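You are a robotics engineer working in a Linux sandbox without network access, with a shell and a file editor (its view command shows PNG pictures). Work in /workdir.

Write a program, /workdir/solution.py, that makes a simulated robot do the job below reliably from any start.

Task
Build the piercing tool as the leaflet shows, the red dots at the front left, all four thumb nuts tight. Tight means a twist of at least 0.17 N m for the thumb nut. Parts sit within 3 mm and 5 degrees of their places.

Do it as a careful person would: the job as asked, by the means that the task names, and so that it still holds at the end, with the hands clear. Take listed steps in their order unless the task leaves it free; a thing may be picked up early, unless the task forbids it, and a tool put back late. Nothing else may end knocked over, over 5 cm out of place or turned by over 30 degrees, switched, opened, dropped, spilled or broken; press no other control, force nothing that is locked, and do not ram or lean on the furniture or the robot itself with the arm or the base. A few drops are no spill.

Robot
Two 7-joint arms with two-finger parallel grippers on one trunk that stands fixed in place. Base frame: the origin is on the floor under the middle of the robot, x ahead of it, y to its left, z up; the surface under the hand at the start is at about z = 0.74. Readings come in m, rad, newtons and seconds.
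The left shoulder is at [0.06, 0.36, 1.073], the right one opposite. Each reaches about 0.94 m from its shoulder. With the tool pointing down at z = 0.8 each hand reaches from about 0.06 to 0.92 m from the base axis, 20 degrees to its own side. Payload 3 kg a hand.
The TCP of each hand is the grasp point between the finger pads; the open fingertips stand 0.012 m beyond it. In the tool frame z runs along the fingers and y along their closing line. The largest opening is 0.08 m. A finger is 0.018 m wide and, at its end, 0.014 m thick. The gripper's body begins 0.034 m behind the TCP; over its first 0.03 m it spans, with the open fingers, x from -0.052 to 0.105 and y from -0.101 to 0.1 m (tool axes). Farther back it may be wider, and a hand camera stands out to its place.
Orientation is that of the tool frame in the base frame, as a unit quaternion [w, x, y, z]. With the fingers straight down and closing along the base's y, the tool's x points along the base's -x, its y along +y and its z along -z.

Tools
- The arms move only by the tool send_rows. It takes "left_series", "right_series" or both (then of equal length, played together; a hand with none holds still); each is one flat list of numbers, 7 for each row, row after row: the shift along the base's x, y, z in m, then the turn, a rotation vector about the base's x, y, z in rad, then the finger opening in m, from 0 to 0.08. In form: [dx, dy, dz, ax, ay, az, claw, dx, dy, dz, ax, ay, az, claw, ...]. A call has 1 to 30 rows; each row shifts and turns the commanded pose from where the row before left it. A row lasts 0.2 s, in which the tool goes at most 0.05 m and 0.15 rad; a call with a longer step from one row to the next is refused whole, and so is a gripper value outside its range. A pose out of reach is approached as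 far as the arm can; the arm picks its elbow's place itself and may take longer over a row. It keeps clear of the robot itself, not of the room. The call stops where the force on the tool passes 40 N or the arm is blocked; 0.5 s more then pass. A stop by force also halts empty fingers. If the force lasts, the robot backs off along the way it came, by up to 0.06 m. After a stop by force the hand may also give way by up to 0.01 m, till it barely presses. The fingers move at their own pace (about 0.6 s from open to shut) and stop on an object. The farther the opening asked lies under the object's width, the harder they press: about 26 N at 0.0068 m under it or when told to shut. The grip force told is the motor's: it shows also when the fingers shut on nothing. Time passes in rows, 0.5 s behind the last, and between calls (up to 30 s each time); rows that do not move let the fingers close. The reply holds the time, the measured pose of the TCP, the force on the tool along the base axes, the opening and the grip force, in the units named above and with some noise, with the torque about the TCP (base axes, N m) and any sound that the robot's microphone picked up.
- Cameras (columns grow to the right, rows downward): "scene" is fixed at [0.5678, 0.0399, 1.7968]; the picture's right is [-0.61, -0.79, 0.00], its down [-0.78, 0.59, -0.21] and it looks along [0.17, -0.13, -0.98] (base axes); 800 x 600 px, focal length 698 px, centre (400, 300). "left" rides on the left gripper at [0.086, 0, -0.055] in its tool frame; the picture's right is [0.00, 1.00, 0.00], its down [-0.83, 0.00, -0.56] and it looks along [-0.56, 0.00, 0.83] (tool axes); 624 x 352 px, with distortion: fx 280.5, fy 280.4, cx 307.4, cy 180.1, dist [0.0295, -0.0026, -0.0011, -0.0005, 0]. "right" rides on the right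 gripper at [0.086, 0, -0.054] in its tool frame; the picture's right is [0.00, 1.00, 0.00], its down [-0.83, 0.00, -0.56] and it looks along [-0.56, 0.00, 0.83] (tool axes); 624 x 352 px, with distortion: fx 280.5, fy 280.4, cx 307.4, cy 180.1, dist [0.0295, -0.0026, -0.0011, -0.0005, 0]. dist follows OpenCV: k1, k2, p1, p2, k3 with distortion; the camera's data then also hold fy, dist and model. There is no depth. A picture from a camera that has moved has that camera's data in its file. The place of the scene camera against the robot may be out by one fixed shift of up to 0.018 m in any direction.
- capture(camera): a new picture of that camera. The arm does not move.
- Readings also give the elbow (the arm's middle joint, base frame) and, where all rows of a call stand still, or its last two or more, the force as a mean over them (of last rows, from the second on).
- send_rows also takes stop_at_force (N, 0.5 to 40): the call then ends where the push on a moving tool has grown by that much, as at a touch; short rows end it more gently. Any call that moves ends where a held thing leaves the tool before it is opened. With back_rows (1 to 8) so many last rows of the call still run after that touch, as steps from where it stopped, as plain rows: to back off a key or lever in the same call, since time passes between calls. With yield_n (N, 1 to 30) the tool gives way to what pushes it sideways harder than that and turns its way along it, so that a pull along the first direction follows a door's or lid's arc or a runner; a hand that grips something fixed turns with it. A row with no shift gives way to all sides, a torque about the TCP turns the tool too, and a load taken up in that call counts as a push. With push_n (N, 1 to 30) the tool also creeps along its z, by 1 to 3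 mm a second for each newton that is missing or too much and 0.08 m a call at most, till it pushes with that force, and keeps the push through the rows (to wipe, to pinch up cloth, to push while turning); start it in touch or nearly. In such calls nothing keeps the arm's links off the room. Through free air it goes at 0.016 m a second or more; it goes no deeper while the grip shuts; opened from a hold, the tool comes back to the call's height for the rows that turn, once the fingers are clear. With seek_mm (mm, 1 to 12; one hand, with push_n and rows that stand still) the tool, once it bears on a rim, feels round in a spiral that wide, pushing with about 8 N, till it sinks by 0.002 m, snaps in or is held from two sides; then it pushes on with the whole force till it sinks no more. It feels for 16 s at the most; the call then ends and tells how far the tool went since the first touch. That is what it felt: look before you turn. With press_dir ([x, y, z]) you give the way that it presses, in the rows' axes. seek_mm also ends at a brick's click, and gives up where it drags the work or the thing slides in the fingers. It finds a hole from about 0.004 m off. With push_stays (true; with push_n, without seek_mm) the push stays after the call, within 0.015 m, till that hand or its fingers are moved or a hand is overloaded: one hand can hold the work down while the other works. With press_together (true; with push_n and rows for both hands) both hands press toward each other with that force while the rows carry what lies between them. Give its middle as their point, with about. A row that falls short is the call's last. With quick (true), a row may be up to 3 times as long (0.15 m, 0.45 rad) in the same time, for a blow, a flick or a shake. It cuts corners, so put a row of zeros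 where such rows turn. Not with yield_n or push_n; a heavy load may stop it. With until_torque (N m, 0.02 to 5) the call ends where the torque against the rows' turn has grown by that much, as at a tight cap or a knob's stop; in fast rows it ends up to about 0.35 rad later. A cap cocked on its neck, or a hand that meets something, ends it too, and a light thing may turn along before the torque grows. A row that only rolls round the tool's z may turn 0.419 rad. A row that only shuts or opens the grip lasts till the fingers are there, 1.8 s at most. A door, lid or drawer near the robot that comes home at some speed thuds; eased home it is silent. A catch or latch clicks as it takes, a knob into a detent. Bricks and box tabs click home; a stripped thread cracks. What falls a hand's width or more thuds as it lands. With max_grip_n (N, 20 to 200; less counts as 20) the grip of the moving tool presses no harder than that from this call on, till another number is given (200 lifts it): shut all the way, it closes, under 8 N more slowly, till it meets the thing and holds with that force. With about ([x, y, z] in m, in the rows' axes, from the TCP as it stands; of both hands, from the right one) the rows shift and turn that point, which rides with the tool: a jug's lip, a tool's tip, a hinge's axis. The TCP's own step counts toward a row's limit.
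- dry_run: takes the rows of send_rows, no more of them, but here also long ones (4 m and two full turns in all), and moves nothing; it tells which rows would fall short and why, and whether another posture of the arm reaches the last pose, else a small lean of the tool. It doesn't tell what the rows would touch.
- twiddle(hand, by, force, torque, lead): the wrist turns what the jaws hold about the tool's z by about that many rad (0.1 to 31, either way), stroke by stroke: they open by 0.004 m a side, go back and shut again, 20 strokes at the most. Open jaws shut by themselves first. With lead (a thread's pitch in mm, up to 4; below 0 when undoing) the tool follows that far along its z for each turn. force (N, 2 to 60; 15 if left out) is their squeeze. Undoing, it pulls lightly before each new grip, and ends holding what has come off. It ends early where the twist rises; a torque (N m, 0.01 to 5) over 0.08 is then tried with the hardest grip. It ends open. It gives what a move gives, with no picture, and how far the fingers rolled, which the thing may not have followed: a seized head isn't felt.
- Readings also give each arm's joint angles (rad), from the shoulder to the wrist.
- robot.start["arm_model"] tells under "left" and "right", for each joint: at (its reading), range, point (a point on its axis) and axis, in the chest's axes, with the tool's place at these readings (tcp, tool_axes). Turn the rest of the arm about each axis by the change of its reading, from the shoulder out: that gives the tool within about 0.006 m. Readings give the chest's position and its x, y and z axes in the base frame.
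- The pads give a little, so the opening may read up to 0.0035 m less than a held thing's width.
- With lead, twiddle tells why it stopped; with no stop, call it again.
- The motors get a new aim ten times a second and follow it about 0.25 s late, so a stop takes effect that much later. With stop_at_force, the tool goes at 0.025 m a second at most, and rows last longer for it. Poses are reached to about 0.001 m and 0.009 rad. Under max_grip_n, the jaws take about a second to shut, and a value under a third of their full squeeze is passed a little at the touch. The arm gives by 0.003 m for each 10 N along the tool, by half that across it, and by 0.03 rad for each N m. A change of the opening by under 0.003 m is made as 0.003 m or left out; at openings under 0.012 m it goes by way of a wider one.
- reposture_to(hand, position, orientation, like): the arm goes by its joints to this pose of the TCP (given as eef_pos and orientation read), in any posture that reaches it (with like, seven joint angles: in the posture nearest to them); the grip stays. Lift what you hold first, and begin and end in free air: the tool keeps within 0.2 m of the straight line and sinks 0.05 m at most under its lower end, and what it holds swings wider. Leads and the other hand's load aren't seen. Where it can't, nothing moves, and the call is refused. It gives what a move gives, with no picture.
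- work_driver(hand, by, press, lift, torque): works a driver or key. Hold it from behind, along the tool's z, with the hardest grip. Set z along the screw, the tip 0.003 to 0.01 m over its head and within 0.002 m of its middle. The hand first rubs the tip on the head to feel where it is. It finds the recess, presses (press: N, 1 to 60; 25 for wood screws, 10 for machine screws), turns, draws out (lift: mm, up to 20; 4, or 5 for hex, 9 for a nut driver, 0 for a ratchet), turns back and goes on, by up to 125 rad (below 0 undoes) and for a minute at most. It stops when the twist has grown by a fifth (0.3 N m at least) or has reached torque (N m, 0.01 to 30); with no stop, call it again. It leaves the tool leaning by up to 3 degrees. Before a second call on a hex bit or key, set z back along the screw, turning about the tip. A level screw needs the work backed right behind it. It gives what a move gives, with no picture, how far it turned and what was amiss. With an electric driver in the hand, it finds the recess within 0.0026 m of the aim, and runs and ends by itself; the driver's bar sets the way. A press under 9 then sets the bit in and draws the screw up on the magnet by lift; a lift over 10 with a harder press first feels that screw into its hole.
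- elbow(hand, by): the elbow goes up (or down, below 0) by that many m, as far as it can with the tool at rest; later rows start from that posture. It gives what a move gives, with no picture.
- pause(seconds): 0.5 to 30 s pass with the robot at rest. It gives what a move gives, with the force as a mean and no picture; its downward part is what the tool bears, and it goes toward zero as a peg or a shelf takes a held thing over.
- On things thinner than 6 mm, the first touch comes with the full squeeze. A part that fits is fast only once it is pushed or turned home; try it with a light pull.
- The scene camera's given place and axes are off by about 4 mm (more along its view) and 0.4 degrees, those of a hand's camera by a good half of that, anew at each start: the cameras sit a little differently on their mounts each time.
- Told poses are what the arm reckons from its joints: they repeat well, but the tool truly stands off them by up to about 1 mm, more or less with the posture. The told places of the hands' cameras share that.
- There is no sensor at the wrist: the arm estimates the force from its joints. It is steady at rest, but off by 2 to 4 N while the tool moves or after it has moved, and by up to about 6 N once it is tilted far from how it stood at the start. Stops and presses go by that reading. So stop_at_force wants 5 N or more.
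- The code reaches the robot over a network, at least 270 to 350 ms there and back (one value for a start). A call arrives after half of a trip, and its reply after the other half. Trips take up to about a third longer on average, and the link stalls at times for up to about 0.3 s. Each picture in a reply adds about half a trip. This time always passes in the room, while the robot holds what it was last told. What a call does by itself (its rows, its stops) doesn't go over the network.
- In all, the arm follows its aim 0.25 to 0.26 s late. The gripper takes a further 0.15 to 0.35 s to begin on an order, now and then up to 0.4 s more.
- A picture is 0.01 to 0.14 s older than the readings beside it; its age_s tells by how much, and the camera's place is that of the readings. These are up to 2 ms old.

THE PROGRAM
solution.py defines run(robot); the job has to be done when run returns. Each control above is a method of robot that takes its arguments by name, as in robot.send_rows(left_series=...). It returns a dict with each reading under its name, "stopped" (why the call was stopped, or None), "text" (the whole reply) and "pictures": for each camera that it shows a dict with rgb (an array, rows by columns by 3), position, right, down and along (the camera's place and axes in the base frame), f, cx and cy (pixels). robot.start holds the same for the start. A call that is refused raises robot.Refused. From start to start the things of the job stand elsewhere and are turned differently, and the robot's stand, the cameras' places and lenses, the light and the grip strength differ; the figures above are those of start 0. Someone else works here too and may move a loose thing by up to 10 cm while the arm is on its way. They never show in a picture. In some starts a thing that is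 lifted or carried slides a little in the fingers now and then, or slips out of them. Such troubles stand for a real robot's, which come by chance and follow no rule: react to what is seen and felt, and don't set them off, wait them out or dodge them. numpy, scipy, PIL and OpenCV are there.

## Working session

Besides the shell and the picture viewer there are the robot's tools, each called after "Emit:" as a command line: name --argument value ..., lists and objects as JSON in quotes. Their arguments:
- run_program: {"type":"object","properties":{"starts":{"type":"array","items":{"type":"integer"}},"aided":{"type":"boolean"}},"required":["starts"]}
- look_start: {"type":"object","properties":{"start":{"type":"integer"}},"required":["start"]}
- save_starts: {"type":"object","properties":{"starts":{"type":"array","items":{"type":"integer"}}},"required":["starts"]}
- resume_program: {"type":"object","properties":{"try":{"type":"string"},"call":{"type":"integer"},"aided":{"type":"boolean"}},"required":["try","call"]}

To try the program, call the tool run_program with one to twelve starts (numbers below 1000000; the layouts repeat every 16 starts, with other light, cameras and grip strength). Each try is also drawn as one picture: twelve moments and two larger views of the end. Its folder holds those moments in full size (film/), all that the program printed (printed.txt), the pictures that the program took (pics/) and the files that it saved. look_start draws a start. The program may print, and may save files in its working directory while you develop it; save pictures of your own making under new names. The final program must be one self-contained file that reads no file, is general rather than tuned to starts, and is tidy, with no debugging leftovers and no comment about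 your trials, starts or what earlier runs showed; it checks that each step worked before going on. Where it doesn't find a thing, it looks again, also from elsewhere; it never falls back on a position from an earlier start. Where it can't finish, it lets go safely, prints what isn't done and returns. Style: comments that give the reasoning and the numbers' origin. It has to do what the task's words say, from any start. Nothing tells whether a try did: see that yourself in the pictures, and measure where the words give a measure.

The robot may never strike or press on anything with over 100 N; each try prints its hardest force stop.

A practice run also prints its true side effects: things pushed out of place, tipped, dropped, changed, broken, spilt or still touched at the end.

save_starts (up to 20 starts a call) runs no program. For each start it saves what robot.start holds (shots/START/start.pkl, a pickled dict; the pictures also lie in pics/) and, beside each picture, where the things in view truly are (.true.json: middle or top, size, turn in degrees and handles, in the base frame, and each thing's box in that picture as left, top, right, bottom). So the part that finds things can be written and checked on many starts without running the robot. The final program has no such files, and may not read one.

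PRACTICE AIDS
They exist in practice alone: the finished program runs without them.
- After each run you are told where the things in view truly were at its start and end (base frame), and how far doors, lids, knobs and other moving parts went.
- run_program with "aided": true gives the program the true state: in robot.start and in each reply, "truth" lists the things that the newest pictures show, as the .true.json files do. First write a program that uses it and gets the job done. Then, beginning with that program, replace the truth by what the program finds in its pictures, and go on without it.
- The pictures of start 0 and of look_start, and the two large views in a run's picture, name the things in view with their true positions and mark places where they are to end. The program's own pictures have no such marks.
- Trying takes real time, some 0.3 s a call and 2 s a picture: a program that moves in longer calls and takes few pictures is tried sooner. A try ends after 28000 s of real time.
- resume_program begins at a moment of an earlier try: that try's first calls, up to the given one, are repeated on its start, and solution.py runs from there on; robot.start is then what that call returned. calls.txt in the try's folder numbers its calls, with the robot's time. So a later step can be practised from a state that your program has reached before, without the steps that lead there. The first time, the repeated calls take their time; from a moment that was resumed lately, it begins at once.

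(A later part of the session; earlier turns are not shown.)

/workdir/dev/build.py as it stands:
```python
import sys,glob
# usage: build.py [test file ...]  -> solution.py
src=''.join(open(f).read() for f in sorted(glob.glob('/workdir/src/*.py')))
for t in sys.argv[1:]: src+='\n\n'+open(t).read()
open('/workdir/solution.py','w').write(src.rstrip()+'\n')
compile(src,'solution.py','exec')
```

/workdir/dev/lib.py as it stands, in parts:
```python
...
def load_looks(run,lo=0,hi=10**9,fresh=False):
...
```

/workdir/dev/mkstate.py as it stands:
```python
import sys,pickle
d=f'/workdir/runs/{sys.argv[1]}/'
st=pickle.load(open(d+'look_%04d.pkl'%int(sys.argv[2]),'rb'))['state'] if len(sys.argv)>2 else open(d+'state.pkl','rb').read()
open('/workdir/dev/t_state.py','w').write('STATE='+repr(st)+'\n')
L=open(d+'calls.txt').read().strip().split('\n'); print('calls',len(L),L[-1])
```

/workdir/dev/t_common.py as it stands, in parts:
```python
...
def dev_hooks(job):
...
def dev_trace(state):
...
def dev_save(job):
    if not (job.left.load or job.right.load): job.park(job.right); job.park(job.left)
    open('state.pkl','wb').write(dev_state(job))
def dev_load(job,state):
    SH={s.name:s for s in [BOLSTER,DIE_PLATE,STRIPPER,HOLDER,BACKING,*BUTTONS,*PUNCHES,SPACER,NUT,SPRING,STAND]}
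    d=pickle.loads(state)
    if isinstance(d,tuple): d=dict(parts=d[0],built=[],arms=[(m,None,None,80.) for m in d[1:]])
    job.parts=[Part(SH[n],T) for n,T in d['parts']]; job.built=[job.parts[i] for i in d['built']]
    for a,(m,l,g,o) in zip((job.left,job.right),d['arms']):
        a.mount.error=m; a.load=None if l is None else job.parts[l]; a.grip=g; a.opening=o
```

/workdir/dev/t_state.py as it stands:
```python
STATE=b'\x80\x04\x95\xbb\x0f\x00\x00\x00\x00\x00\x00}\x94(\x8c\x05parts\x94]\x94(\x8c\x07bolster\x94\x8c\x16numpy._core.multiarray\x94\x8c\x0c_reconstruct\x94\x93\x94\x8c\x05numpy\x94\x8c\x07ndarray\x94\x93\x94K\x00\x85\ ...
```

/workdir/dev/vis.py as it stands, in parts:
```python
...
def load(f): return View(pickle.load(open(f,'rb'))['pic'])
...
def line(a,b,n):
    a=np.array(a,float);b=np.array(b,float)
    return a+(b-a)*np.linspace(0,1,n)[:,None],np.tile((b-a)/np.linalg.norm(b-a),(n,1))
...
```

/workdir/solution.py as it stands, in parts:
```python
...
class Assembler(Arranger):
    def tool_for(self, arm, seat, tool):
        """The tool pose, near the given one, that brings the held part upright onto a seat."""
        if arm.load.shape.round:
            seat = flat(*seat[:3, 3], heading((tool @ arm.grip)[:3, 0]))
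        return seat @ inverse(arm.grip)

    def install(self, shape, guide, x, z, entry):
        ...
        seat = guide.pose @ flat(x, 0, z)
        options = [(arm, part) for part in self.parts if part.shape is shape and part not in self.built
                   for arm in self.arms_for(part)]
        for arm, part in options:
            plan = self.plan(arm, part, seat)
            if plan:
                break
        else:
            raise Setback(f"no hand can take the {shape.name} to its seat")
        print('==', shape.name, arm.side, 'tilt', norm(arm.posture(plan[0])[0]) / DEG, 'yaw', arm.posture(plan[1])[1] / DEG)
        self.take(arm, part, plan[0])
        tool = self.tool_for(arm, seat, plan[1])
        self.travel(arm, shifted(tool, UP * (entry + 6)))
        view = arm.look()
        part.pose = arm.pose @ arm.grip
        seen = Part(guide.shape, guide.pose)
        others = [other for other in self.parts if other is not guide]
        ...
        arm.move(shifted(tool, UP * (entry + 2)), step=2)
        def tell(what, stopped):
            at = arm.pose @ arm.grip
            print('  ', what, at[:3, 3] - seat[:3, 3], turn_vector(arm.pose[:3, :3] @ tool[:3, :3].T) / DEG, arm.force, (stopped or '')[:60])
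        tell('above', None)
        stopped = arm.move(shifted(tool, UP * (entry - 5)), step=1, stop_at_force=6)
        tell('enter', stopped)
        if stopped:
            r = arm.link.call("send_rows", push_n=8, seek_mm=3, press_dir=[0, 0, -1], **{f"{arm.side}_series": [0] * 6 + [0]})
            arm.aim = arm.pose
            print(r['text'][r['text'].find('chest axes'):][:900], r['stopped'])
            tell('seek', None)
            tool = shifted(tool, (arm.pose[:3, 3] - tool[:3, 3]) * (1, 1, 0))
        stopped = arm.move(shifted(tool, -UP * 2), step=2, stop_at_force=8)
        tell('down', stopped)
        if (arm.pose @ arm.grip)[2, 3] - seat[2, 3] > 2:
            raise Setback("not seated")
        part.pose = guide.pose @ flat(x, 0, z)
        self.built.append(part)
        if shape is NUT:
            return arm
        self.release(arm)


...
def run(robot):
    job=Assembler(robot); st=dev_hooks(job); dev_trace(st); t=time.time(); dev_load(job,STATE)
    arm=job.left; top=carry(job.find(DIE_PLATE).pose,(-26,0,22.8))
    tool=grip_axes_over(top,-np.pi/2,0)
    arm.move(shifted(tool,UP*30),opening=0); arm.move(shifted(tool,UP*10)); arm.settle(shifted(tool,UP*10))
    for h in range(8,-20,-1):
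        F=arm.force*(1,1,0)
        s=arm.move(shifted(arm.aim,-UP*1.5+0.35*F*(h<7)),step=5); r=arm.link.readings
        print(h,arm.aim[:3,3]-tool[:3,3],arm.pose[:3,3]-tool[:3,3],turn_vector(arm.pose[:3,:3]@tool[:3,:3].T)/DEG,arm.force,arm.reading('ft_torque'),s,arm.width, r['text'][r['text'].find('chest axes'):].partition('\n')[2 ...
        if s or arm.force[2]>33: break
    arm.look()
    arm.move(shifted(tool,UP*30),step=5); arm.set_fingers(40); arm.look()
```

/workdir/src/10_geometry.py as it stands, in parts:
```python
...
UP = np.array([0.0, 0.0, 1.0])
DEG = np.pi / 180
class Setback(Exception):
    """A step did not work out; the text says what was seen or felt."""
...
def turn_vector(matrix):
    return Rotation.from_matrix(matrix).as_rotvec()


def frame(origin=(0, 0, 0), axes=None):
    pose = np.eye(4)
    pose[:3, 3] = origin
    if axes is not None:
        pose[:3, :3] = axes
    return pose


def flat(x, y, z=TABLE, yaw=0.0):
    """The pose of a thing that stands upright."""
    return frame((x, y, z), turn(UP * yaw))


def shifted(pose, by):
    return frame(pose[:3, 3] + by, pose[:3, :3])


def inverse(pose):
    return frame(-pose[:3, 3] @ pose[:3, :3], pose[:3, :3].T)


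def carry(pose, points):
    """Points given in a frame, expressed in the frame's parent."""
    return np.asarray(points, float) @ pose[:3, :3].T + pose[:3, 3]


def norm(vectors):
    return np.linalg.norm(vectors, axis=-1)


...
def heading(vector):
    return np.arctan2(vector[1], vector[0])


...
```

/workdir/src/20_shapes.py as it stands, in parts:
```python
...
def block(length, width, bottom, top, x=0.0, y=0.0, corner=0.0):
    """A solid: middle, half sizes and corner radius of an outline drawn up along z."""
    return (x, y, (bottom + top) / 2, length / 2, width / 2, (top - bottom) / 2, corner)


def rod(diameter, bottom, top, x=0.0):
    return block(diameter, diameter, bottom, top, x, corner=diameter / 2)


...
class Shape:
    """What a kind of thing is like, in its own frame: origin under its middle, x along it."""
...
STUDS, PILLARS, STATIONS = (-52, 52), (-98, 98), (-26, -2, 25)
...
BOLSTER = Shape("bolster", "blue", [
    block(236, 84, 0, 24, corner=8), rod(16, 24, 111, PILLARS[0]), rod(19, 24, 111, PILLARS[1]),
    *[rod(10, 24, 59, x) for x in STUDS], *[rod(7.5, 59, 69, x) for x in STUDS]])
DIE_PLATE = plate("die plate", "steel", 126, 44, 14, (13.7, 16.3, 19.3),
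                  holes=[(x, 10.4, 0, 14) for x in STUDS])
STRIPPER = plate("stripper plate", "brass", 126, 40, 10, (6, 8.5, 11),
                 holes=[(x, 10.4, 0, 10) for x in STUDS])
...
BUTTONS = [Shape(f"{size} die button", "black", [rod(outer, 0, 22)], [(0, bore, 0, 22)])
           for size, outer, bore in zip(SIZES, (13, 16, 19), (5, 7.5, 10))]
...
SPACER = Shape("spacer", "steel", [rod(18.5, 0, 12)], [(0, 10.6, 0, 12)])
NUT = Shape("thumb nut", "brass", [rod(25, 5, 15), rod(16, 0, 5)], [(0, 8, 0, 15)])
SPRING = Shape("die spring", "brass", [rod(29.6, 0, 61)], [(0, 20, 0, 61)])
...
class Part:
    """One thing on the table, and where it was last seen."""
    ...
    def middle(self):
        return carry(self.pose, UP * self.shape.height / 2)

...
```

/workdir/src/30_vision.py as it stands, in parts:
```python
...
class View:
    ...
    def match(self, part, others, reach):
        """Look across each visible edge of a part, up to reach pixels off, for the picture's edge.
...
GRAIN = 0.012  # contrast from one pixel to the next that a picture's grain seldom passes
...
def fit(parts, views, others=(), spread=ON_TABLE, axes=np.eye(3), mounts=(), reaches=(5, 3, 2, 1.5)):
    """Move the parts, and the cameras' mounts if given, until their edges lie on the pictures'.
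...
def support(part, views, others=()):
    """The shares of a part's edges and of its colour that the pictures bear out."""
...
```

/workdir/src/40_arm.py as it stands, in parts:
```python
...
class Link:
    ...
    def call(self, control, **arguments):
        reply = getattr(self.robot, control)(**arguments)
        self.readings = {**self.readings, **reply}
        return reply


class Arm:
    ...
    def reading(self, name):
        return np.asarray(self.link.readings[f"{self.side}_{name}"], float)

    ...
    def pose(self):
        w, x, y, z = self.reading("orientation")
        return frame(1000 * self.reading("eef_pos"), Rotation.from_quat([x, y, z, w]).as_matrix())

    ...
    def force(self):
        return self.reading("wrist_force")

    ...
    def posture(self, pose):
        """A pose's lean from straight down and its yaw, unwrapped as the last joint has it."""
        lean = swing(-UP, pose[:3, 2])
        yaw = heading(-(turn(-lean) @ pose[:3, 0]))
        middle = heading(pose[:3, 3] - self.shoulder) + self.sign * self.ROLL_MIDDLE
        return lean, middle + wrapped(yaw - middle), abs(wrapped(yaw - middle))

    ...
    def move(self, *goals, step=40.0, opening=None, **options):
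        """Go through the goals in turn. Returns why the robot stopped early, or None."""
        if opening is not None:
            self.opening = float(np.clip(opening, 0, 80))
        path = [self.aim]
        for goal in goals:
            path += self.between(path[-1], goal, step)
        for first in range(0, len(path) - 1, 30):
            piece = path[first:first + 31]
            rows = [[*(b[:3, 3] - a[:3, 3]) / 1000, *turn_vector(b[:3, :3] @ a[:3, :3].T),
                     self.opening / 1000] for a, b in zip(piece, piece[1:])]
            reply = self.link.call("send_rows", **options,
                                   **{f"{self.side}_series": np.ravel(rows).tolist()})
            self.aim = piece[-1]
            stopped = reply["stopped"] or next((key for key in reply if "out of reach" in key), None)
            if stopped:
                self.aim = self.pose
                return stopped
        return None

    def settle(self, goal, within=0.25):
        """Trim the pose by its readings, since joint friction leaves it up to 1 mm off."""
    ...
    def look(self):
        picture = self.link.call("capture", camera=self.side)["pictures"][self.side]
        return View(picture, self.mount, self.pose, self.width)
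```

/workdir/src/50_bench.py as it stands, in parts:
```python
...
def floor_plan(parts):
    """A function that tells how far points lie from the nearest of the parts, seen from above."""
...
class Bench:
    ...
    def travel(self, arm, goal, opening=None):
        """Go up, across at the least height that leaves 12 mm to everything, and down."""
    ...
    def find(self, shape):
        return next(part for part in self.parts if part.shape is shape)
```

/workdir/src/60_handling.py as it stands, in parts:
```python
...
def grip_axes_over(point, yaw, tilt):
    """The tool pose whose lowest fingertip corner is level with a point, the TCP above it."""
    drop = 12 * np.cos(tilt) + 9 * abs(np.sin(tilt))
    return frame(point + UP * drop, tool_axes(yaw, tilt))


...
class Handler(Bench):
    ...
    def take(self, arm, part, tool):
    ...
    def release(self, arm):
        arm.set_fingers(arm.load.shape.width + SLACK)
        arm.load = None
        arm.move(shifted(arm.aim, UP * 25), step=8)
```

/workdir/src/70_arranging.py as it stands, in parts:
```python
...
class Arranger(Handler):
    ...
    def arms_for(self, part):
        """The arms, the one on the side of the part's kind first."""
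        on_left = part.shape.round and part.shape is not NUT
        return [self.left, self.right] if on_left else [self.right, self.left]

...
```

Emit:
resume_program --try "018_start0" --call 195 --aided true

```text
start 0: the program ran to its end; ended at 415 s after 31 calls; force stops 0; side effects: none; picture: runs/019_start0/film.png
truly, at the start (base frame, m): bolster middle [0.793, -0.109, 0.796], turned -82.0 degrees; die plate middle [0.901, -0.27, 0.747], turned -92.0 degrees; small die button middle [0.678, 0.186, 0.751], turned -86.0 degrees; small punch middle [0.881, 0.172, 0.773], turned -118.0 degrees; medium die button middle [0.754, 0.067, 0.751], turned -124.0 degrees; medium punch middle [0.857, 0.128, 0.773], turned -118.0 degrees; large die button middle [0.782, 0.107, 0.751], turned -69.0 degrees; large punch middle [0.904, 0.216, 0.773], turned -118.0 degrees; spacer middle [0.608, -0.054, 0.746], turned -90.0 degrees; spacer middle [0.679, 0.127, 0.746], turned -55.0 degrees; stripper plate middle [0.75, -0.371, 0.745], turned -88.0 degrees; die spring middle [0.624, 0.12, 0.77], turned -118.0 degrees; die spring middle [0.719, 0.175, 0.77], turned -81.0 degrees; punch holder middle [0.767, -0.509, 0.761], turned -16.0 degrees; backing plate middle [0.654, -0.356, 0.75], turned -126.0 degrees; thumb nut middle [0.703, -0.031, 0.747], turned -60.0 degrees
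truly, at the end (base frame, m): bolster middle [0.698, -0.047, 0.796], turned -91.0 degrees; die plate middle [0.698, -0.047, 0.772], turned -91.0 degrees; small die button middle [0.699, -0.021, 0.776], turned -5.0 degrees; small punch middle [0.881, 0.172, 0.773], turned -118.0 degrees; medium die button middle [0.79, 0.16, 0.751], turned -105.0 degrees; medium punch middle [0.857, 0.128, 0.773], turned -118.0 degrees; large die button middle [0.782, 0.107, 0.751], turned -69.0 degrees; large punch middle [0.904, 0.216, 0.773], turned -118.0 degrees; spacer middle [0.608, -0.054, 0.746], turned -90.0 degrees; spacer middle [0.679, 0.127, 0.746], turned -55.0 degrees; stripper plate middle [0.75, -0.371, 0.745], turned -88.0 degrees; die spring middle [0.624, 0.12, 0.77], turned -118.0 degrees; die spring middle [0.719, 0.175, 0.77], turned -81.0 degrees; punch holder middle [0.767, -0.509, 0.761], turned -16.0 degrees; backing plate middle [0.654, -0.356, 0.75], turned -126.0 degrees; thumb nut middle [0.6, 0.011, 0.747], turned -20.0 degrees
8 [0.  0.  8.5] [-1.24  0.56  8.6 ] [-0.16 -0.    0.32] [ 0.1 -0.5  0.2] [-0.23 -0.14  0.27] None 0.0 
7 [0. 0. 7.] [-1.04  0.46  8.1 ] [-0.16 -0.    0.32] [-0.2  0.1  1.6] [-0.32 -0.1   0.31] None 0.0 
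6 [-0.07  0.04  5.5 ] [-1.04  0.46  8.1 ] [-0.16 -0.    0.32] [-1.2  0.8  4.4] [-0.29 -0.09  0.3 ] None 0.0 
5 [-0.49  0.32  4.  ] [-0.94  0.16  7.8 ] [-0.16 -0.    0.32] [-2.7  1.8  7.6] [-0.26 -0.07  0.3 ] None 0.0 
4 [-1.44  0.95  2.5 ] [-0.94  0.16  7.8 ] [-0.16 -0.16  0.32] [-1.   0.5  9. ] [-0.27 -0.09  0.3 ] None 0.0 
3 [-1.79  1.12  1.  ] [-0.84  0.76  7.4 ] [-0.16 -0.32  0.32] [-0.5  1.1 11.1] [-0.28 -0.09  0.29] None 0.0 
2 [-1.96  1.51 -0.5 ] [-0.94  1.26  7.  ] [-0.16 -0.32  0.32] [-1.1  0.7 12.7] [-0.28 -0.09  0.18] None 0.0 
1 [-2.35  1.75 -2.  ] [-1.04  1.26  6.8 ] [-0.24 -0.41  0.32] [-1.   2.  14.8] [-0.26 -0.09  0.19] None 0.0 
0 [-2.7   2.45 -3.5 ] [-1.14  1.56  6.5 ] [-0.24 -0.41  0.32] [-1.7  2.4 16.8] [-0.27 -0.08  0.18] None 0.0 
-1 [-3.29  3.29 -5.  ] [-1.24  1.76  6.4 ] [-0.41 -0.57  0.32] [-2.1  1.1 19.5] [-0.37 -0.09  0.22] None 0.0 
-2 [-4.03  3.68 -6.5 ] [-1.54  2.06  6.2 ] [-0.49 -0.65  0.32] [ 1.   0.  19.2] [-0.31 -0.2   0.26] None 0.0 
-3 [-3.68  3.68 -8.  ] [-1.24  2.06  4.9 ] [-0.49 -0.49  0.32] [-1.8  0.4 20.1] [-0.28 -0.12  0.17] None 0.0 
-4 [-4.31  3.82 -9.5 ] [-1.44  1.66  3.8 ] [-0.57 -0.73  0.32] [ 1.2  1.1 19.8] [-0.37  0.    0.17] None 0.0 
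-5 [ -3.89   4.2  -11.  ] [-1.54  2.16  2.3 ] [-0.57 -0.73  0.32] [-0.1 -0.8 19.6] [-0.31 -0.18  0.12] None 0.0 
-6 [ -3.92   3.92 -12.5 ] [-1.44  1.96  1.1 ] [-0.57 -0.73  0.32] [ 0.  -0.8 19.9] [-0.3  -0.08  0.08] None 0.0 
-7 [ -3.92   3.64 -14.  ] [-1.24  1.96  0.3 ] [-0.49 -0.65  0.32] [-2.4  2.3 23.4] [-0.27  0.07  0.12] None 0.0 
-8 [ -4.76   4.45 -15.5 ] [-1.24  1.96  0.3 ] [-0.57 -0.73  0.32] [ 0.4 -1.5 24.1] [-0.27  0.08  0.14] None 0.0 
-9 [ -4.62   3.92 -17.  ] [-1.24  1.96  0.3 ] [-0.57 -0.73  0.32] [-2.3  2.1 27. ] [-0.27  0.1   0.13] None 0.0 
-10 [ -5.43   4.66 -18.5 ] [-1.24  1.96  0.3 ] [-0.57 -0.73  0.32] [-0.9  1.1 29.6] [-0.24  0.09  0.11] None 0.0 
-11 [ -5.74   5.04 -20.  ] [-1.24  1.96  0.3 ] [-0.73 -0.89  0.32] [ 0.8  0.  30.3] [-0.25  0.1   0.13] None 0.0 
-12 [ -5.46   5.04 -21.5 ] [-1.24  1.96  0.3 ] [-0.73 -0.89  0.32] [-2.  -0.1 33.9] [-0.25  0.13  0.14] None 0.0
```

```bash
cd /workdir && python3 - <<'EOF'
p='src/20_shapes.py'; s=open(p).read()
s=s.replace('''    block(236, 84, 0, 24, corner=8), rod(16, 24, 111, PILLARS[0]), rod(19, 24, 111, PILLARS[1]),
    *[rod(10, 24, 59, x) for x in STUDS], *[rod(7.5, 59, 69, x) for x in STUDS]])''','''    block(236, 84, 0, 25, corner=8), rod(16, 25, 112, PILLARS[0]), rod(19, 25, 112, PILLARS[1]),
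    *[rod(10, 25, 60, x) for x in STUDS], *[rod(7.5, 60, 70, x) for x in STUDS]])''')
open(p,'w').write(s)
EOF
cat > dev/tune.py <<'EOF'
exec(open('/workdir/dev/lib.py').read())
# compare bolster variants on survey pictures
def mk(top=25,pil=112,sh=60,tip=70,d=7.5):
    return Shape("bolster","blue",[block(236,84,0,top,corner=8),rod(16,top,pil,-98),rod(19,top,pil,98),*[rod(10,top,sh,x) for x in STUDS],*[rod(d,sh,tip,x) for x in STUDS]])
sets=[]
for run in ('013_start0','013_start2','012_start0'):
    V,M=load_looks(run,0,36,fresh=True); last=load_looks(run,36,60)[0][0]
    sets.append((V,M,last.parts))
def score(sh):
    out=[]
    for V,M,P in sets:
        for m in M.values(): m.error=np.zeros(6)
        P=[Part(sh if p.shape.name=='bolster' else p.shape,p.pose) for p in P]
        b=P[0]
        fit([b],V,mounts=list(M.values()),reaches=(9,6,4,3))
        fit(P[:6],V,P,mounts=list(M.values()),reaches=(3,2,1.5))
        e=0;n=0
        for v in V:
            _,tr,_,off,c=v.match(b,P,2); e+=tr@((c>GRAIN)*np.exp(-(off/0.5)**2)); n+=tr.sum()
        out.append(e/n)
    return np.round(out,3)
for kw in [dict(top=24,pil=111,sh=59,tip=69),dict(top=24.5,pil=111),dict(top=25,pil=111),dict(top=25.5,pil=111),dict(pil=112),dict(pil=111,tip=69),dict(pil=111,tip=71),dict(pil=111,sh=59),dict(pil=111,sh=61)]:
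    print(kw,score(mk(**kw)),flush=True)
EOF
python3 dev/tune.py
```

```text
{'top': 24, 'pil': 111, 'sh': 59, 'tip': 69} [0.58 0.52 0.56]
{'top': 24.5, 'pil': 111} [0.57 0.54 0.57]
{'top': 25, 'pil': 111} [0.56 0.54 0.57]
{'top': 25.5, 'pil': 111} [0.52 0.53 0.53]
{'pil': 112} [0.55 0.54 0.56]
{'pil': 111, 'tip': 69} [0.57 0.55 0.57]
{'pil': 111, 'tip': 71} [0.55 0.54 0.56]
{'pil': 111, 'sh': 59} [0.56 0.55 0.57]
{'pil': 111, 'sh': 61} [0.56 0.54 0.56]
```

```bash
cd /workdir && sed -i 's/rod(16, 25, 112, PILLARS\[0\]), rod(19, 25, 112, PILLARS\[1\])/rod(16, 25, 111, PILLARS[0]), rod(19, 25, 111, PILLARS[1])/; s/rod(7.5, 60, 70, x)/rod(7.5, 60, 69, x)/' src/20_shapes.py && cat > src/80_assembling.py <<'EOF'
# ---------------------------------------------------------------- assembling

# A held part is centred and squared by the pads, but free along them and about their line.
IN_HAND = np.array([2, 0.15, 0.3, 0.005, 0.02, 0.005])
# The tool's told place is up to 1 mm off, so what it looks at may seem that far off the table.
NEARBY = np.array([5, 5, 0.7, 0.004, 0.004, 0.05])


class Assembler(Arranger):

    def tool_for(self, arm, seat, tool):
        """The tool pose, near the given one, that brings the held part upright onto a seat."""
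        if arm.load.shape.round:
            seat = flat(*seat[:3, 3], heading((tool @ arm.grip)[:3, 0]))
        return seat @ inverse(arm.grip)

    def install(self, shape, guide, x, z, entry, rest=0):
        guide = self.find(guide)
        seat = guide.pose @ flat(x, 0, z)
        options = [(arm, part) for part in self.parts if part.shape is shape and part not in self.built
                   for arm in self.arms_for(part)]
        for arm, part in options:
            plan = self.plan(arm, part, shifted(seat, UP * rest))
            if plan:
                break
        else:
            raise Setback(f"no hand can take the {shape.name} to its seat")
        print('==', shape.name, arm.side, 'tilt', norm(arm.posture(plan[0])[0]) // DEG, 'yaw', arm.posture(plan[1])[1] // DEG)
        self.take(arm, part, plan[0])
        tool = self.tool_for(arm, seat, plan[1])
        self.travel(arm, shifted(tool, UP * (entry + 6)))
        view = arm.look()
        part.pose = arm.pose @ arm.grip
        seen = Part(guide.shape, guide.pose)
        others = [other for other in self.parts if other is not guide]
        fit([seen], [view], others, NEARBY, reaches=(4, 3, 2, 1.5))
        fit([part], [view], self.parts, IN_HAND, arm.pose[:3, :3], reaches=(4, 3, 2, 1.5))
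        grip = inverse(arm.pose) @ part.pose
        print('  width', arm.width, 'guide', (seen.pose @ flat(x, 0, z))[:3, 3] - seat[:3, 3], turn_vector(seen.pose[:3, :3] @ guide.pose[:3, :3].T) / DEG, np.round(support(seen, [view], others), 2),
              'grip', grip[:3, 3] - arm.grip[:3, 3], turn_vector(grip[:3, :3] @ arm.grip[:3, :3].T) / DEG, np.round(support(part, [view], self.parts), 2))
        arm.grip = grip
        seat = seen.pose @ flat(x, 0, z)
        tool = self.tool_for(arm, flat(*seat[:3, 3], heading(seat[:3, 0])), tool)
        arm.move(shifted(tool, UP * (entry + 2)), step=2)
        def tell(what, stopped):
            at = arm.pose @ arm.grip
            print('  ', what, at[:3, 3] - seat[:3, 3], turn_vector(arm.pose[:3, :3] @ tool[:3, :3].T) / DEG, arm.force, (stopped or '')[:30])
        tell('above', None)
        for _ in range(3):
            stopped = arm.move(shifted(tool, UP * (rest - 3)), step=2, stop_at_force=6)
            tell('down', stopped)
            if arm.pose[2, 3] - tool[2, 3] < rest + 1.5:
                break
            r = arm.link.call("send_rows", push_n=8, seek_mm=2, press_dir=[0, 0, -1], **{f"{arm.side}_series": [0] * 7})
            arm.aim = arm.pose
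            tell('seek', r['stopped'][30:])
            tool = shifted(tool, (arm.pose[:3, 3] - tool[:3, 3]) * (1, 1, 0))
            if arm.pose[2, 3] - tool[2, 3] < rest + 1.5:
                break
        else:
            raise Setback("not seated")
        part.pose = guide.pose @ flat(x, 0, z)
        self.built.append(part)
        if shape is NUT:
            return arm
        self.release(arm)
        if shape in BUTTONS:
            self.press_home(arm, part)

    def press_home(self, arm, button):
        tool = grip_axes_over(carry(button.pose, UP * 22), heading(button.pose[:3, 0]), 0)
        self.travel(arm, shifted(tool, UP * 12), opening=0)
        arm.move(shifted(tool, UP * 5), step=2)
        for _ in range(20):
            stopped = arm.move(shifted(arm.aim, 0.4 * arm.force * (1, 1, 0) - 2 * UP))
            if stopped or arm.force[2] > 30 or arm.pose[2, 3] - tool[2, 3] < 0.8:
                break
        print('   pressed', _, arm.pose[:3, 3] - tool[:3, 3], arm.force, stopped)
        arm.move(frame(arm.pose[:3, 3], tool[:3, :3]), shifted(tool, UP * 20), step=5)
EOF
cat > dev/t_a.py <<'EOF'
def run(robot):
    job=Assembler(robot); st=dev_hooks(job); dev_trace(st); t=time.time(); dev_load(job,STATE)
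    try:
        job.install(DIE_PLATE,BOLSTER,0,25,45)
        for b,x in zip(BUTTONS,STATIONS): job.install(b,DIE_PLATE,x,0,14,7)
        for x in STUDS: job.install(SPACER,BOLSTER,x,39,31)
        job.install(STRIPPER,BOLSTER,0,51,19)
    except Setback as e: print('SETBACK',e)
    dev_save(job); print(st['n'],time.time()-t)
EOF
python3 dev/mkstate.py 013_start0 && python3 dev/build.py dev/t_common.py dev/t_state.py dev/t_a.py
```

```text
calls 157 157 306.2 s send_rows
```

Emit:
resume_program --try "013_start0" --call 157 --aided true

```text
start 0: the program crashed; ended at 385 s after 31 calls; force stops 0; side effects: press button small is still touched; picture: runs/020_start0/film.png
truly, at the start (base frame, m): bolster middle [0.793, -0.109, 0.796], turned -82.0 degrees; die plate middle [0.901, -0.27, 0.747], turned -92.0 degrees; small die button middle [0.678, 0.186, 0.751], turned -86.0 degrees; small punch middle [0.881, 0.172, 0.773], turned -118.0 degrees; medium die button middle [0.754, 0.067, 0.751], turned -124.0 degrees; medium punch middle [0.857, 0.128, 0.773], turned -118.0 degrees; large die button middle [0.782, 0.107, 0.751], turned -69.0 degrees; large punch middle [0.904, 0.216, 0.773], turned -118.0 degrees; spacer middle [0.608, -0.054, 0.746], turned -90.0 degrees; spacer middle [0.679, 0.127, 0.746], turned -55.0 degrees; stripper plate middle [0.75, -0.371, 0.745], turned -88.0 degrees; die spring middle [0.624, 0.12, 0.77], turned -118.0 degrees; die spring middle [0.719, 0.175, 0.77], turned -81.0 degrees; punch holder middle [0.767, -0.509, 0.761], turned -16.0 degrees; backing plate middle [0.654, -0.356, 0.75], turned -126.0 degrees; thumb nut middle [0.703, -0.031, 0.747], turned -60.0 degrees
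truly, at the end (base frame, m): bolster middle [0.698, -0.047, 0.796], turned -91.0 degrees; die plate middle [0.698, -0.047, 0.772], turned -91.0 degrees; small die button middle [0.699, -0.021, 0.783], turned -2.0 degrees; small punch middle [0.881, 0.172, 0.773], turned -118.0 degrees; medium die button middle [0.79, 0.16, 0.751], turned -105.0 degrees; medium punch middle [0.857, 0.128, 0.773], turned -118.0 degrees; large die button middle [0.782, 0.107, 0.751], turned -69.0 degrees; large punch middle [0.904, 0.216, 0.773], turned -118.0 degrees; spacer middle [0.608, -0.054, 0.746], turned -90.0 degrees; spacer middle [0.679, 0.127, 0.746], turned -55.0 degrees; stripper plate middle [0.75, -0.371, 0.745], turned -88.0 degrees; die spring middle [0.624, 0.12, 0.77], turned -118.0 degrees; die spring middle [0.719, 0.175, 0.77], turned -81.0 degrees; punch holder middle [0.767, -0.509, 0.761], turned -16.0 degrees; backing plate middle [0.654, -0.356, 0.75], turned -126.0 degrees; thumb nut middle [0.6, 0.011, 0.747], turned -20.0 degrees
== die plate right tilt 13.0 yaw 89.0
  width 44.0 guide [-0.28 -0.47  0.2 ] [-0.17 -0.03 -0.01] [0.91 0.93] grip [0.04 0.01 0.08] [ 0.03  0.54 -0.02] [0.72 0.97]
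   above [-0.19  0.3  46.84] [-0.02  0.09  0.18] [ 1.  -0.6 -4.1] 
   down [-0.24 -0.54  0.04] [-0.18 -0.09  0.03] [ 0.7 -1.6 -2.3] stopped in row 25 (right hand)
== small die button left tilt 11.0 yaw -81.0
  width 12.7 guide [-0.05 -0.76 -0.01] [ 0.21 -0.01  0.22] [0.9  0.91] grip [-0.92 -0.   -0.04] [ 0.01 -0.    0.  ] [0.65 0.75]
   above [ 0.45  0.14 16.16] [ 0.31 -0.17  0.06] [ 0.3 -1.3 -0.5] 
   down [ 0.35 -0.06 12.66] [ 0.31 -0.17  0.06] [ 0.2 -0.3 -0.1] stopped in row 5 (left hand): 
Traceback (most recent call last):
  File "solution.py", line 1186, in run
    for b,x in zip(BUTTONS,STATIONS): job.install(b,DIE_PLATE,x,0,14,7)
                                      ~~~~~~~~~~~^^^^^^^^^^^^^^^^^^^^^^
  File "solution.py", line 1108, in install
    tell('seek', r['stopped'][30:])
                 ~~~~~~~~~~~~^^^^^
TypeError: 'NoneType' object is not subscriptable
```

```bash
cd /workdir && tail -2 runs/020_start0/trace.txt; sed -i "s/r\['stopped'\]\[30:\]/(r['stopped'] or '')[30:]/" src/80_assembling.py; python3 dev/build.py dev/t_common.py dev/t_state.py dev/t_a.py; wc -l solution.py
```

```text
30 send_rows left 6 [  0.   0. -12.] 0.0 {'stop_at_force': 6} -> [699.1 -21.1 806.4] F [0.2, -0.3, -0.1] w 12.7 stopped in row 5 (left hand): the force on the tool changed by as much as was asked; the c 
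31 send_rows left 1 [0 0 0] 0 {'push_n': 8, 'seek_mm': 2, 'press_dir': [0, 0, -1]} -> [698.9 -21.4 800. ] F [-8.8, -0.2, 8.0] w 12.7  {'the left tool went since the first touch': [-0.0003, -0.0002, -0.0063]}
1190 solution.py
```

Emit:
resume_program --try "013_start0" --call 157 --aided true

```text
start 0: the program ran to its end; ended at 630 s after 167 calls; force stops 0; side effects: none; picture: runs/021_start0/film.png
truly, at the start (base frame, m): bolster middle [0.793, -0.109, 0.796], turned -82.0 degrees; die plate middle [0.901, -0.27, 0.747], turned -92.0 degrees; small die button middle [0.678, 0.186, 0.751], turned -86.0 degrees; small punch middle [0.881, 0.172, 0.773], turned -118.0 degrees; medium die button middle [0.754, 0.067, 0.751], turned -124.0 degrees; medium punch middle [0.857, 0.128, 0.773], turned -118.0 degrees; large die button middle [0.782, 0.107, 0.751], turned -69.0 degrees; large punch middle [0.904, 0.216, 0.773], turned -118.0 degrees; spacer middle [0.608, -0.054, 0.746], turned -90.0 degrees; spacer middle [0.679, 0.127, 0.746], turned -55.0 degrees; stripper plate middle [0.75, -0.371, 0.745], turned -88.0 degrees; die spring middle [0.624, 0.12, 0.77], turned -118.0 degrees; die spring middle [0.719, 0.175, 0.77], turned -81.0 degrees; punch holder middle [0.767, -0.509, 0.761], turned -16.0 degrees; backing plate middle [0.654, -0.356, 0.75], turned -126.0 degrees; thumb nut middle [0.703, -0.031, 0.747], turned -60.0 degrees
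truly, at the end (base frame, m): bolster middle [0.698, -0.047, 0.796], turned -91.0 degrees; die plate middle [0.698, -0.047, 0.772], turned -91.0 degrees; small die button middle [0.699, -0.021, 0.776], turned -2.0 degrees; small punch middle [0.881, 0.172, 0.773], turned -118.0 degrees; medium die button middle [0.699, -0.045, 0.777], turned -168.0 degrees; medium punch middle [0.857, 0.128, 0.773], turned -118.0 degrees; large die button middle [0.698, -0.072, 0.776], turned -103.0 degrees; large punch middle [0.904, 0.216, 0.773], turned -118.0 degrees; spacer middle [0.698, -0.099, 0.785], turned -109.0 degrees; spacer middle [0.699, 0.005, 0.785], turned 6.0 degrees; stripper plate middle [0.699, -0.047, 0.796], turned -91.0 degrees; die spring middle [0.624, 0.12, 0.77], turned -118.0 degrees; die spring middle [0.719, 0.175, 0.77], turned -81.0 degrees; punch holder middle [0.767, -0.509, 0.761], turned -16.0 degrees; backing plate middle [0.654, -0.356, 0.75], turned -126.0 degrees; thumb nut middle [0.6, 0.011, 0.747], turned -20.0 degrees
 [ 0.2  -0.01  0.17] [0.86 0.9 ] grip [-0.73  0.   -0.04] [-0.01 -0.02 -0.  ] [0.57 0.8 ]
   above [ 0.86 -0.28 16.58] [0.15 0.01 0.  ] [-0.2 -0.9 -0.1] 
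   down [ 0.46 -0.58 12.48] [0.15 0.01 0.  ] [0.7 0.1 0.4] stopped in row 5 (left hand): 
   seek [-0.2  -2.44  5.89] [-0.17 -0.05  0.32] [ 2.1 -1.2  7.1] 
   pressed 7 [0.06 2.16 0.6 ] [-0.7  1.6 20.4] None
== medium die button left tilt 0.0 yaw -111.0
  width 15.4 guide [-0.66 -0.58  0.21] [-0.01  0.03 -0.01] [0.87 0.94] grip [-0.09 -0.05 -0.04] [-0.05 -0.63 -0.  ] [0.78 0.88]
   above [-0.47 -0.6  15.33] [-0.27  0.28 -0.11] [ 0.2  0.4 -0.3] 
   down [ 0.23 -0.8  10.23] [-0.27  0.28 -0.11] [1.2 0.9 0.5] stopped in row 6 (left hand): 
   seek [ 0.64 -1.06  3.03] [-0.39  0.06 -1.19] [ 1.9 -4.1  6.1] 
   pressed 11 [-0.48 -0.44  1.8 ] [ 0.3  0.8 30.9] None
== large die button left tilt 0.0 yaw -70.0
  width 18.3 guide [-0.23 -0.05  0.66] [-0.07 -0.07 -0.09] [0.77 0.9 ] grip [-0.03 -0.06 -0.05] [-0.03 -0.43 -0.  ] [0.76 0.76]
   above [ 0.01  0.56 15.48] [ 0.24 -0.01  0.11] [-0.4  0.1 -0.3] 
   down [ 0.74 -1.09  9.98] [-0.07 -0.06  0.11] [ 0.6 -0.9 -0.5] stopped in row 6 (left hand): 
   seek [-0.2  -0.89  3.39] [-0.29  0.23 -0.21] [-0.5 -3.1  6.2] 
   pressed 7 [-0.38 -0.25  0.2 ] [ 1.3 -1.5 15.4] None
== spacer left tilt 0.0 yaw -70.0
  width 18.1 guide [-0.32 -0.9  -0.09] [ 0.01  0.03 -0.14] [0.82 0.76] grip [0.86 0.02 0.08] [ 0.01  0.57 -0.  ] [0.55 0.88]
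   above [ 0.17  0.28 33.78] [-0.35  0.1   0.11] [-0.1 -0.4  0.3] 
   down [ 0.17  0.18 18.08] [-0.35  0.1   0.11] [ 0.1 -0.3  0. ] stopped in row 11 (left hand):
STOP 128 stopped in row 1 (left hand): it sank and bears again, or is held from two sides; the commanded pose is now the measured one
   seek [-0.09  0.23  0.18] [-0.58 -0.43 -0.46] [ 0.2 -0.5  0. ] it sank and bears again, or is
== spacer left tilt 0.0 yaw -50.0
  width 18.1 guide [-0.18 -0.76  0.01] [-0.13 -0.07  0.02] [0.58 0.88] grip [ 0.29 -0.    0.07] [-0.01  0.54  0.  ] [0.53 0.89]
   above [ 0.38  0.31 32.72] [ 0.12 -0.02  0.05] [-0.8  0.1 -0.3] 
   down [-0.02  0.21 -0.08] [ 0.12 -0.02  0.05] [-0.5 -0.5 -0.1] stopped in row 18 (left hand):
== stripper plate right tilt 7.0 yaw 89.0
  width 40.0 guide [-0.09 -0.49 -0.06] [-0.19 -0.02 -0.05] [0.86 0.89] grip [0.59 0.19 0.18] [0.01 0.31 0.06] [0.87 0.92]
   above [-0.42  0.22 21.46] [-0.06 -0.13  0.33] [ 1.3 -1.3 -2.8] 
   down [-0.22 -0.33 -0.34] [-0.22 -0.13  0.33] [ 2.6 -1.3 -1.5] stopped in row 12 (right hand)
167 330.4865617752075
```

```bash
cd /workdir && sed -n '60,84p;100,114p' runs/021_start0/trace.txt | cut -c1-220; python3 dev/mkstate.py 021_start0
```

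```text
60 send_rows left 2 [-0.66 -0.8  -3.83] 0.0 {} -> [697.6 -45.9 807.2] F [0.2, 0.4, -0.3] w 15.4  
61 send_rows left 6 [  0.   0. -12.] 0.0 {'stop_at_force': 6} -> [698.3 -46.1 802.1] F [1.2, 0.9, 0.5] w 15.4 stopped in row 6 (left hand): the force on the tool changed by as much as was asked; the c 
62 send_rows left 1 [0 0 0] 0 {'push_n': 8, 'seek_mm': 2, 'press_dir': [0, 0, -1]} -> [698.6 -46.3 794.9] F [1.9, -4.1, 6.1] w 15.4  {'the left tool went since the first touch': [0.0006, -0.0003, -0.0073]}
63 send_rows left 1 [0. 0. 0.] 26.0 {} -> [698.6 -46.2 794.7] F [0.3, -0.7, 0.5] w 26.5  
64 send_rows left 4 [ 0.  0. 25.] 26.0 {} -> [697.4 -44.3 816.1] F [0.7, 0.4, -1.1] w 26.5  
65 send_rows left 1 [0.  0.  3.1] 26.0 {} -> [697.4 -44.3 818.6] F [0.4, 0.5, -1.1] w 26.5  
66 send_rows left 3 [0.08 1.84 0.  ] 0.0 {} -> [697.8 -41.8 818.4] F [0.6, 0.8, -1.5] w 0.0  
67 send_rows left 1 [ 0.88 -2.66  4.6 ] 0.0 {} -> [699.  -45.4 824. ] F [0.3, -0.4, -0.1] w 0.0  
68 send_rows left 1 [  0.   0. -12.] 0.0 {} -> [698.6 -45.6 811.8] F [0.8, 0.2, -0.2] w 0.0  
69 send_rows left 4 [ 0.  0. -7.] 0.0 {} -> [698.7 -45.2 803.9] F [-0.7, -0.1, -0.3] w 0.0  
70 send_rows left 1 [-0.28 -0.04 -2.  ] 0.0 {} -> [698.6 -45.2 802.8] F [-1.1, 0.3, 1.0] w 0.0  
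71 send_rows left 1 [-0.44  0.12 -2.  ] 0.0 {} -> [698.6 -45.2 802.8] F [-1.9, 0.8, 3.5] w 0.0  
72 send_rows left 1 [-0.76  0.32 -2.  ] 0.0 {} -> [698.5 -45.2 802.7] F [-2.3, 0.8, 8.1] w 0.0  
73 send_rows left 1 [-0.92  0.32 -2.  ] 0.0 {} -> [698.3 -45.2 802.7] F [1.4, -0.2, 8.5] w 0.0  
74 send_rows left 1 [ 0.56 -0.08 -2.  ] 0.0 {} -> [698.3 -45.2 802.7] F [-1.0, -0.5, 11.9] w 0.0  
75 send_rows left 1 [-0.4 -0.2 -2. ] 0.0 {} -> [698.3 -45.3 802.3] F [-1.3, 1.7, 14.7] w 0.0  
76 send_rows left 1 [-0.52  0.68 -2.  ] 0.0 {} -> [698.5 -45.4 802. ] F [-3.8, 1.3, 18.3] w 0.0  
77 send_rows left 1 [-1.52  0.52 -2.  ] 0.0 {} -> [698.2 -45.2 801.5] F [1.5, -0.2, 19.6] w 0.0  
78 send_rows left 1 [ 0.6  -0.08 -2.  ] 0.0 {} -> [698.3 -45.1 801.2] F [-1.4, 2.4, 22.8] w 0.0  
79 send_rows left 1 [-0.56  0.96 -2.  ] 0.0 {} -> [698.2 -45.1 801.2] F [0.1, 1.0, 24.9] w 0.0  
80 send_rows left 1 [ 0.04  0.4  -2.  ] 0.0 {} -> [698.3 -44.9 801. ] F [-2.2, 1.0, 28.2] w 0.0  
81 send_rows left 1 [-0.88  0.4  -2.  ] 0.0 {} -> [698.2 -44.9 800.8] F [0.3, 0.8, 30.9] w 0.0  
82 send_rows left 9 [ 5.08 -3.32 39.  ] 0.0 {} -> [699.1 -45.6 819.7] F [-0.7, 0.3, 0.2] w 0.0  
83 send_rows left 1 [ 0.  0. 24.] 0.0 {} -> [698.3 -45.5 843.3] F [0.6, -0.8, 1.2] w 0.0  
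84 send_rows left 9 [ 83.64 151.25   0.  ] 80.0 {} -> [781.8 105.4 844. ] F [0.5, -0.1, -0.4] w 79.9  
100 send_rows left 4 [ 0.  0. 25.] 29.0 {} -> [698.6 -69.8 815.7] F [0.8, -0.6, -0.6] w 29.4  
101 send_rows left 3 [0.28 0.75 1.7 ] 0.0 {} -> [698.9 -69.2 817.5] F [0.0, 0.8, -0.3] w 0.0  
102 send_rows left 1 [-0.62 -2.25  5.5 ] 0.0 {} -> [697.9 -72.2 822.8] F [0.6, -1.0, -0.5] w 0.0  
103 send_rows left 1 [  0.   0. -12.] 0.0 {} -> [697.5 -71.8 811.1] F [0.4, -0.4, -0.9] w 0.0  
104 send_rows left 4 [ 0.  0. -7.] 0.0 {} -> [697.6 -71.9 804.2] F [1.2, 0.9, -1.2] w 0.0  
105 send_rows left 1 [ 0.48  0.36 -2.  ] 0.0 {} -> [697.7 -71.9 804. ] F [-1.1, 0.9, 2.0] w 0.0  
106 send_rows left 1 [-0.44  0.36 -2.  ] 0.0 {} -> [697.8 -71.9 803.9] F [-2.7, 2.0, 5.3] w 0.0  
107 send_rows left 1 [-1.08  0.8  -2.  ] 0.0 {} -> [697.7 -71.8 803.9] F [1.6, -1.1, 7.1] w 0.0  
108 send_rows left 1 [ 0.64 -0.44 -2.  ] 0.0 {} -> [697.8 -71.8 803.9] F [-2.6, 2.1, 11.4] w 0.0  
109 send_rows left 1 [-1.04  0.84 -2.  ] 0.0 {} -> [697.8 -71.7 803.1] F [-1.8, 1.0, 13.2] w 0.0  
110 send_rows left 1 [-0.72  0.4  -2.  ] 0.0 {} -> [697.8 -71.7 802.6] F [-0.7, 0.1, 13.9] w 0.0  
111 send_rows left 1 [-0.28  0.04 -2.  ] 0.0 {} -> [698.2 -71.7 800.4] F [-1.0, -0.7, 15.6] w 0.0  
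112 send_rows left 1 [-0.4  -0.28 -2.  ] 0.0 {} -> [697.9 -71.7 799.2] F [1.3, -1.5, 15.4] w 0.0  
113 send_rows left 7 [ 2.84 -2.08 31.  ] 0.0 {} -> [697.6 -71.9 819.2] F [1.1, -1.2, -1.0] w 0.0  
114 send_rows left 3 [ 0.  0. 64.] 0.0 {} -> [698.3 -71.2 883. ] F [-0.1, -0.4, -0.2] w 0.0  
calls 324 324 630.2 s send_rows
```

```bash
cd /workdir && cat > dev/t_b.py <<'EOF'
def run(robot):
    job=Assembler(robot); st=dev_hooks(job); dev_trace(st); t=time.time(); dev_load(job,STATE)
    arm=job.right
    def tell(w): r=arm.link.readings; print(w,r['time_s'],arm.pose[:3,3],'yaw',round(arm.posture(arm.pose)[1]/DEG,1),'j7',r['right_joint angles'][6],arm.force,arm.reading('ft_torque'),arm.width,r['text'][r['text'].find('chest axes'):].partition('\n')[2][:400].replace('\n',' '))
    nuts=[p for p in job.parts if p.shape is NUT]
    room=[floor_plan([q for q in job.parts if q is not p])(p.middle) for p in nuts]; print(room,[p.middle for p in nuts])
    nut=nuts[int(np.argmax(room))]
    tool=grip_axes_over(carry(nut.pose,UP*9),np.pi/2,0)
    job.travel(arm,shifted(tool,UP*30),opening=35); arm.move(tool,step=5); arm.settle(tool); tell('start')
    for by in (0.4,0.8,1.5,2.5):
        arm.link.call('twiddle',hand='right',by=by,force=8); tell(by); arm.aim=arm.pose; arm.opening=35
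        arm.move(tool); tell('back')
EOF
python3 dev/build.py dev/t_common.py dev/t_state.py dev/t_b.py
```

```text
(no output)
```

Emit:
resume_program --try "021_start0" --call 324 --aided true

```text
start 0: the program ran to its end; ended at 667 s after 15 calls; force stops 5, the hardest at 58 N; side effects: press bolster is still touched; picture: runs/022_start0/film.png
truly, at the start (base frame, m): bolster middle [0.793, -0.109, 0.796], turned -82.0 degrees; die plate middle [0.901, -0.27, 0.747], turned -92.0 degrees; small die button middle [0.678, 0.186, 0.751], turned -86.0 degrees; small punch middle [0.881, 0.172, 0.773], turned -118.0 degrees; medium die button middle [0.754, 0.067, 0.751], turned -124.0 degrees; medium punch middle [0.857, 0.128, 0.773], turned -118.0 degrees; large die button middle [0.782, 0.107, 0.751], turned -69.0 degrees; large punch middle [0.904, 0.216, 0.773], turned -118.0 degrees; spacer middle [0.608, -0.054, 0.746], turned -90.0 degrees; spacer middle [0.679, 0.127, 0.746], turned -55.0 degrees; stripper plate middle [0.75, -0.371, 0.745], turned -88.0 degrees; die spring middle [0.624, 0.12, 0.77], turned -118.0 degrees; die spring middle [0.719, 0.175, 0.77], turned -81.0 degrees; punch holder middle [0.767, -0.509, 0.761], turned -16.0 degrees; backing plate middle [0.654, -0.356, 0.75], turned -126.0 degrees; thumb nut middle [0.703, -0.031, 0.747], turned -60.0 degrees
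truly, at the end (base frame, m): bolster middle [0.699, -0.047, 0.796], turned -91.0 degrees; die plate middle [0.699, -0.047, 0.772], turned -91.0 degrees; small die button middle [0.699, -0.021, 0.776], turned -2.0 degrees; small punch middle [0.881, 0.172, 0.773], turned -118.0 degrees; medium die button middle [0.699, -0.044, 0.777], turned -168.0 degrees; medium punch middle [0.857, 0.128, 0.773], turned -118.0 degrees; large die button middle [0.698, -0.071, 0.776], turned -103.0 degrees; large punch middle [0.904, 0.216, 0.773], turned -118.0 degrees; spacer middle [0.698, -0.099, 0.785], turned -109.0 degrees; spacer middle [0.699, 0.005, 0.785], turned 6.0 degrees; stripper plate middle [0.699, -0.046, 0.796], turned -91.0 degrees; die spring middle [0.624, 0.12, 0.77], turned -118.0 degrees; die spring middle [0.719, 0.175, 0.77], turned -81.0 degrees; punch holder middle [0.767, -0.509, 0.761], turned -16.0 degrees; backing plate middle [0.654, -0.356, 0.75], turned -126.0 degrees; thumb nut middle [0.604, 0.021, 0.747], turned -76.0 degrees
dest at 48 N fingers rolled: 0.401 strokes: 1
STOP 9 stopped in row 4 (right hand): the force on the tool passed its limit at 52 N (the readings are from after the stop); the commanded pose is now the me
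back 649.9 [598.8  10.1 764.5] yaw 84.6 j7 -0.436 [ 0.7 -0.7  0.4] [ 0.    0.   -0.16] 34.6 stops so far: 2, the hardest at 52 N stopped in row 4 (right hand): the force on the tool passed its limit at 52 N (the readings are from after the stop); the commanded pose is now the measured one
0.8 656.5 [599.1   9.6 764.7] yaw 39.0 j7 0.209 [ 1.6 -0.6  1. ] [0.07 0.16 0.06] 37.900000000000006 stops so far: 2, the hardest at 52 N fingers rolled: 0.803 strokes: 1
STOP 11 stopped in row 7 (right hand): the force on the tool passed its limit at 46 N (the readings are from after the stop); the commanded pose is now the me
back 659.0 [600.8  -1.2 763.2] yaw 84.8 j7 -0.497 [ 0.2 -1.1  0.6] [ 0.15  0.03 -0.07] 34.9 stops so far: 3, the hardest at 52 N stopped in row 7 (right hand): the force on the tool passed its limit at 46 N (the readings are from after the stop); the commanded pose is now the measured one
STOP 12 the jaws are shut, and hold nothing
1.5 662.5 [600.2  -2.4 763.4] yaw 85.2 j7 -0.511 [ 0.6 -0.6  0.2] [0.1  0.12 0.  ] 0.0 stops so far: 3, the hardest at 52 N fingers rolled: 0.0 strokes: 0 stopped: the jaws are shut, and hold nothing
STOP 13 stopped in row 1 (right hand): the force on the tool passed its limit at 40 N (the readings are from after the stop); the commanded pose is now the me
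back 663.5 [599.3  -1.1 763.3] yaw 85.7 j7 -0.513 [ 0.3 -0.2 -0.3] [-0.02  0.03 -0.02] 35.0 stops so far: 4, the hardest at 52 N stopped in row 1 (right hand): the force on the tool passed its limit at 40 N (the readings are from after the stop); the commanded pose is now the measured one
STOP 14 the jaws are shut, and hold nothing
2.5 665.9 [599.4  -1.3 763.5] yaw 85.7 j7 -0.515 [ 0.3  0.  -0.1] [-0.02  0.06 -0.02] 0.0 stops so far: 4, the hardest at 52 N fingers rolled: 0.0 strokes: 0 stopped: the jaws are shut, and hold nothing
STOP 15 stopped in row 1 (right hand): the force on the tool passed its limit at 58 N (the readings are from after the stop); the commanded pose is now the me
back 667.1 [599.2   3.2 764.1] yaw 87.4 j7 -0.541 [-1.1  0.5  0.5] [0.   0.02 0.08] 35.0 stops so far: 5, the hardest at 58 N stopped in row 1 (right hand): the force on the tool passed its limit at 58 N (the readings are from after the stop); the commanded pose is now the measured one
```

```bash
cd /workdir && cat > dev/t_b.py <<'EOF'
def run(robot):
    job=Assembler(robot); st=dev_hooks(job); dev_trace(st); t=time.time(); dev_load(job,STATE)
    arm=job.left
    def tell(w): r=arm.link.readings; print(w,r['time_s'],arm.pose[:3,3],'yaw',round(arm.posture(arm.pose)[1]/DEG,1),'j7',r['left_joint angles'][6],arm.force,arm.reading('ft_torque'),arm.width,r['text'][r['text'].find('chest axes'):].partition('\n')[2][:400].replace('\n',' '))
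    nut=max([p for p in job.parts if p.shape is SPRING],key=lambda p:p.middle[0])
    tool=grip_axes_over(carry(nut.pose,UP*49),-0.3,0)
    job.travel(arm,shifted(tool,UP*30),opening=40); arm.move(tool,step=5); arm.settle(tool); tell('start')
    for by in (1.5,1.9,2.5,4,8):
        arm.link.call('twiddle',hand='left',by=by,force=8); tell(by); arm.aim=arm.pose; arm.opening=42
        arm.move(tool); tell('back')
EOF
python3 dev/build.py dev/t_common.py dev/t_state.py dev/t_b.py
```

```text
(no output)
```

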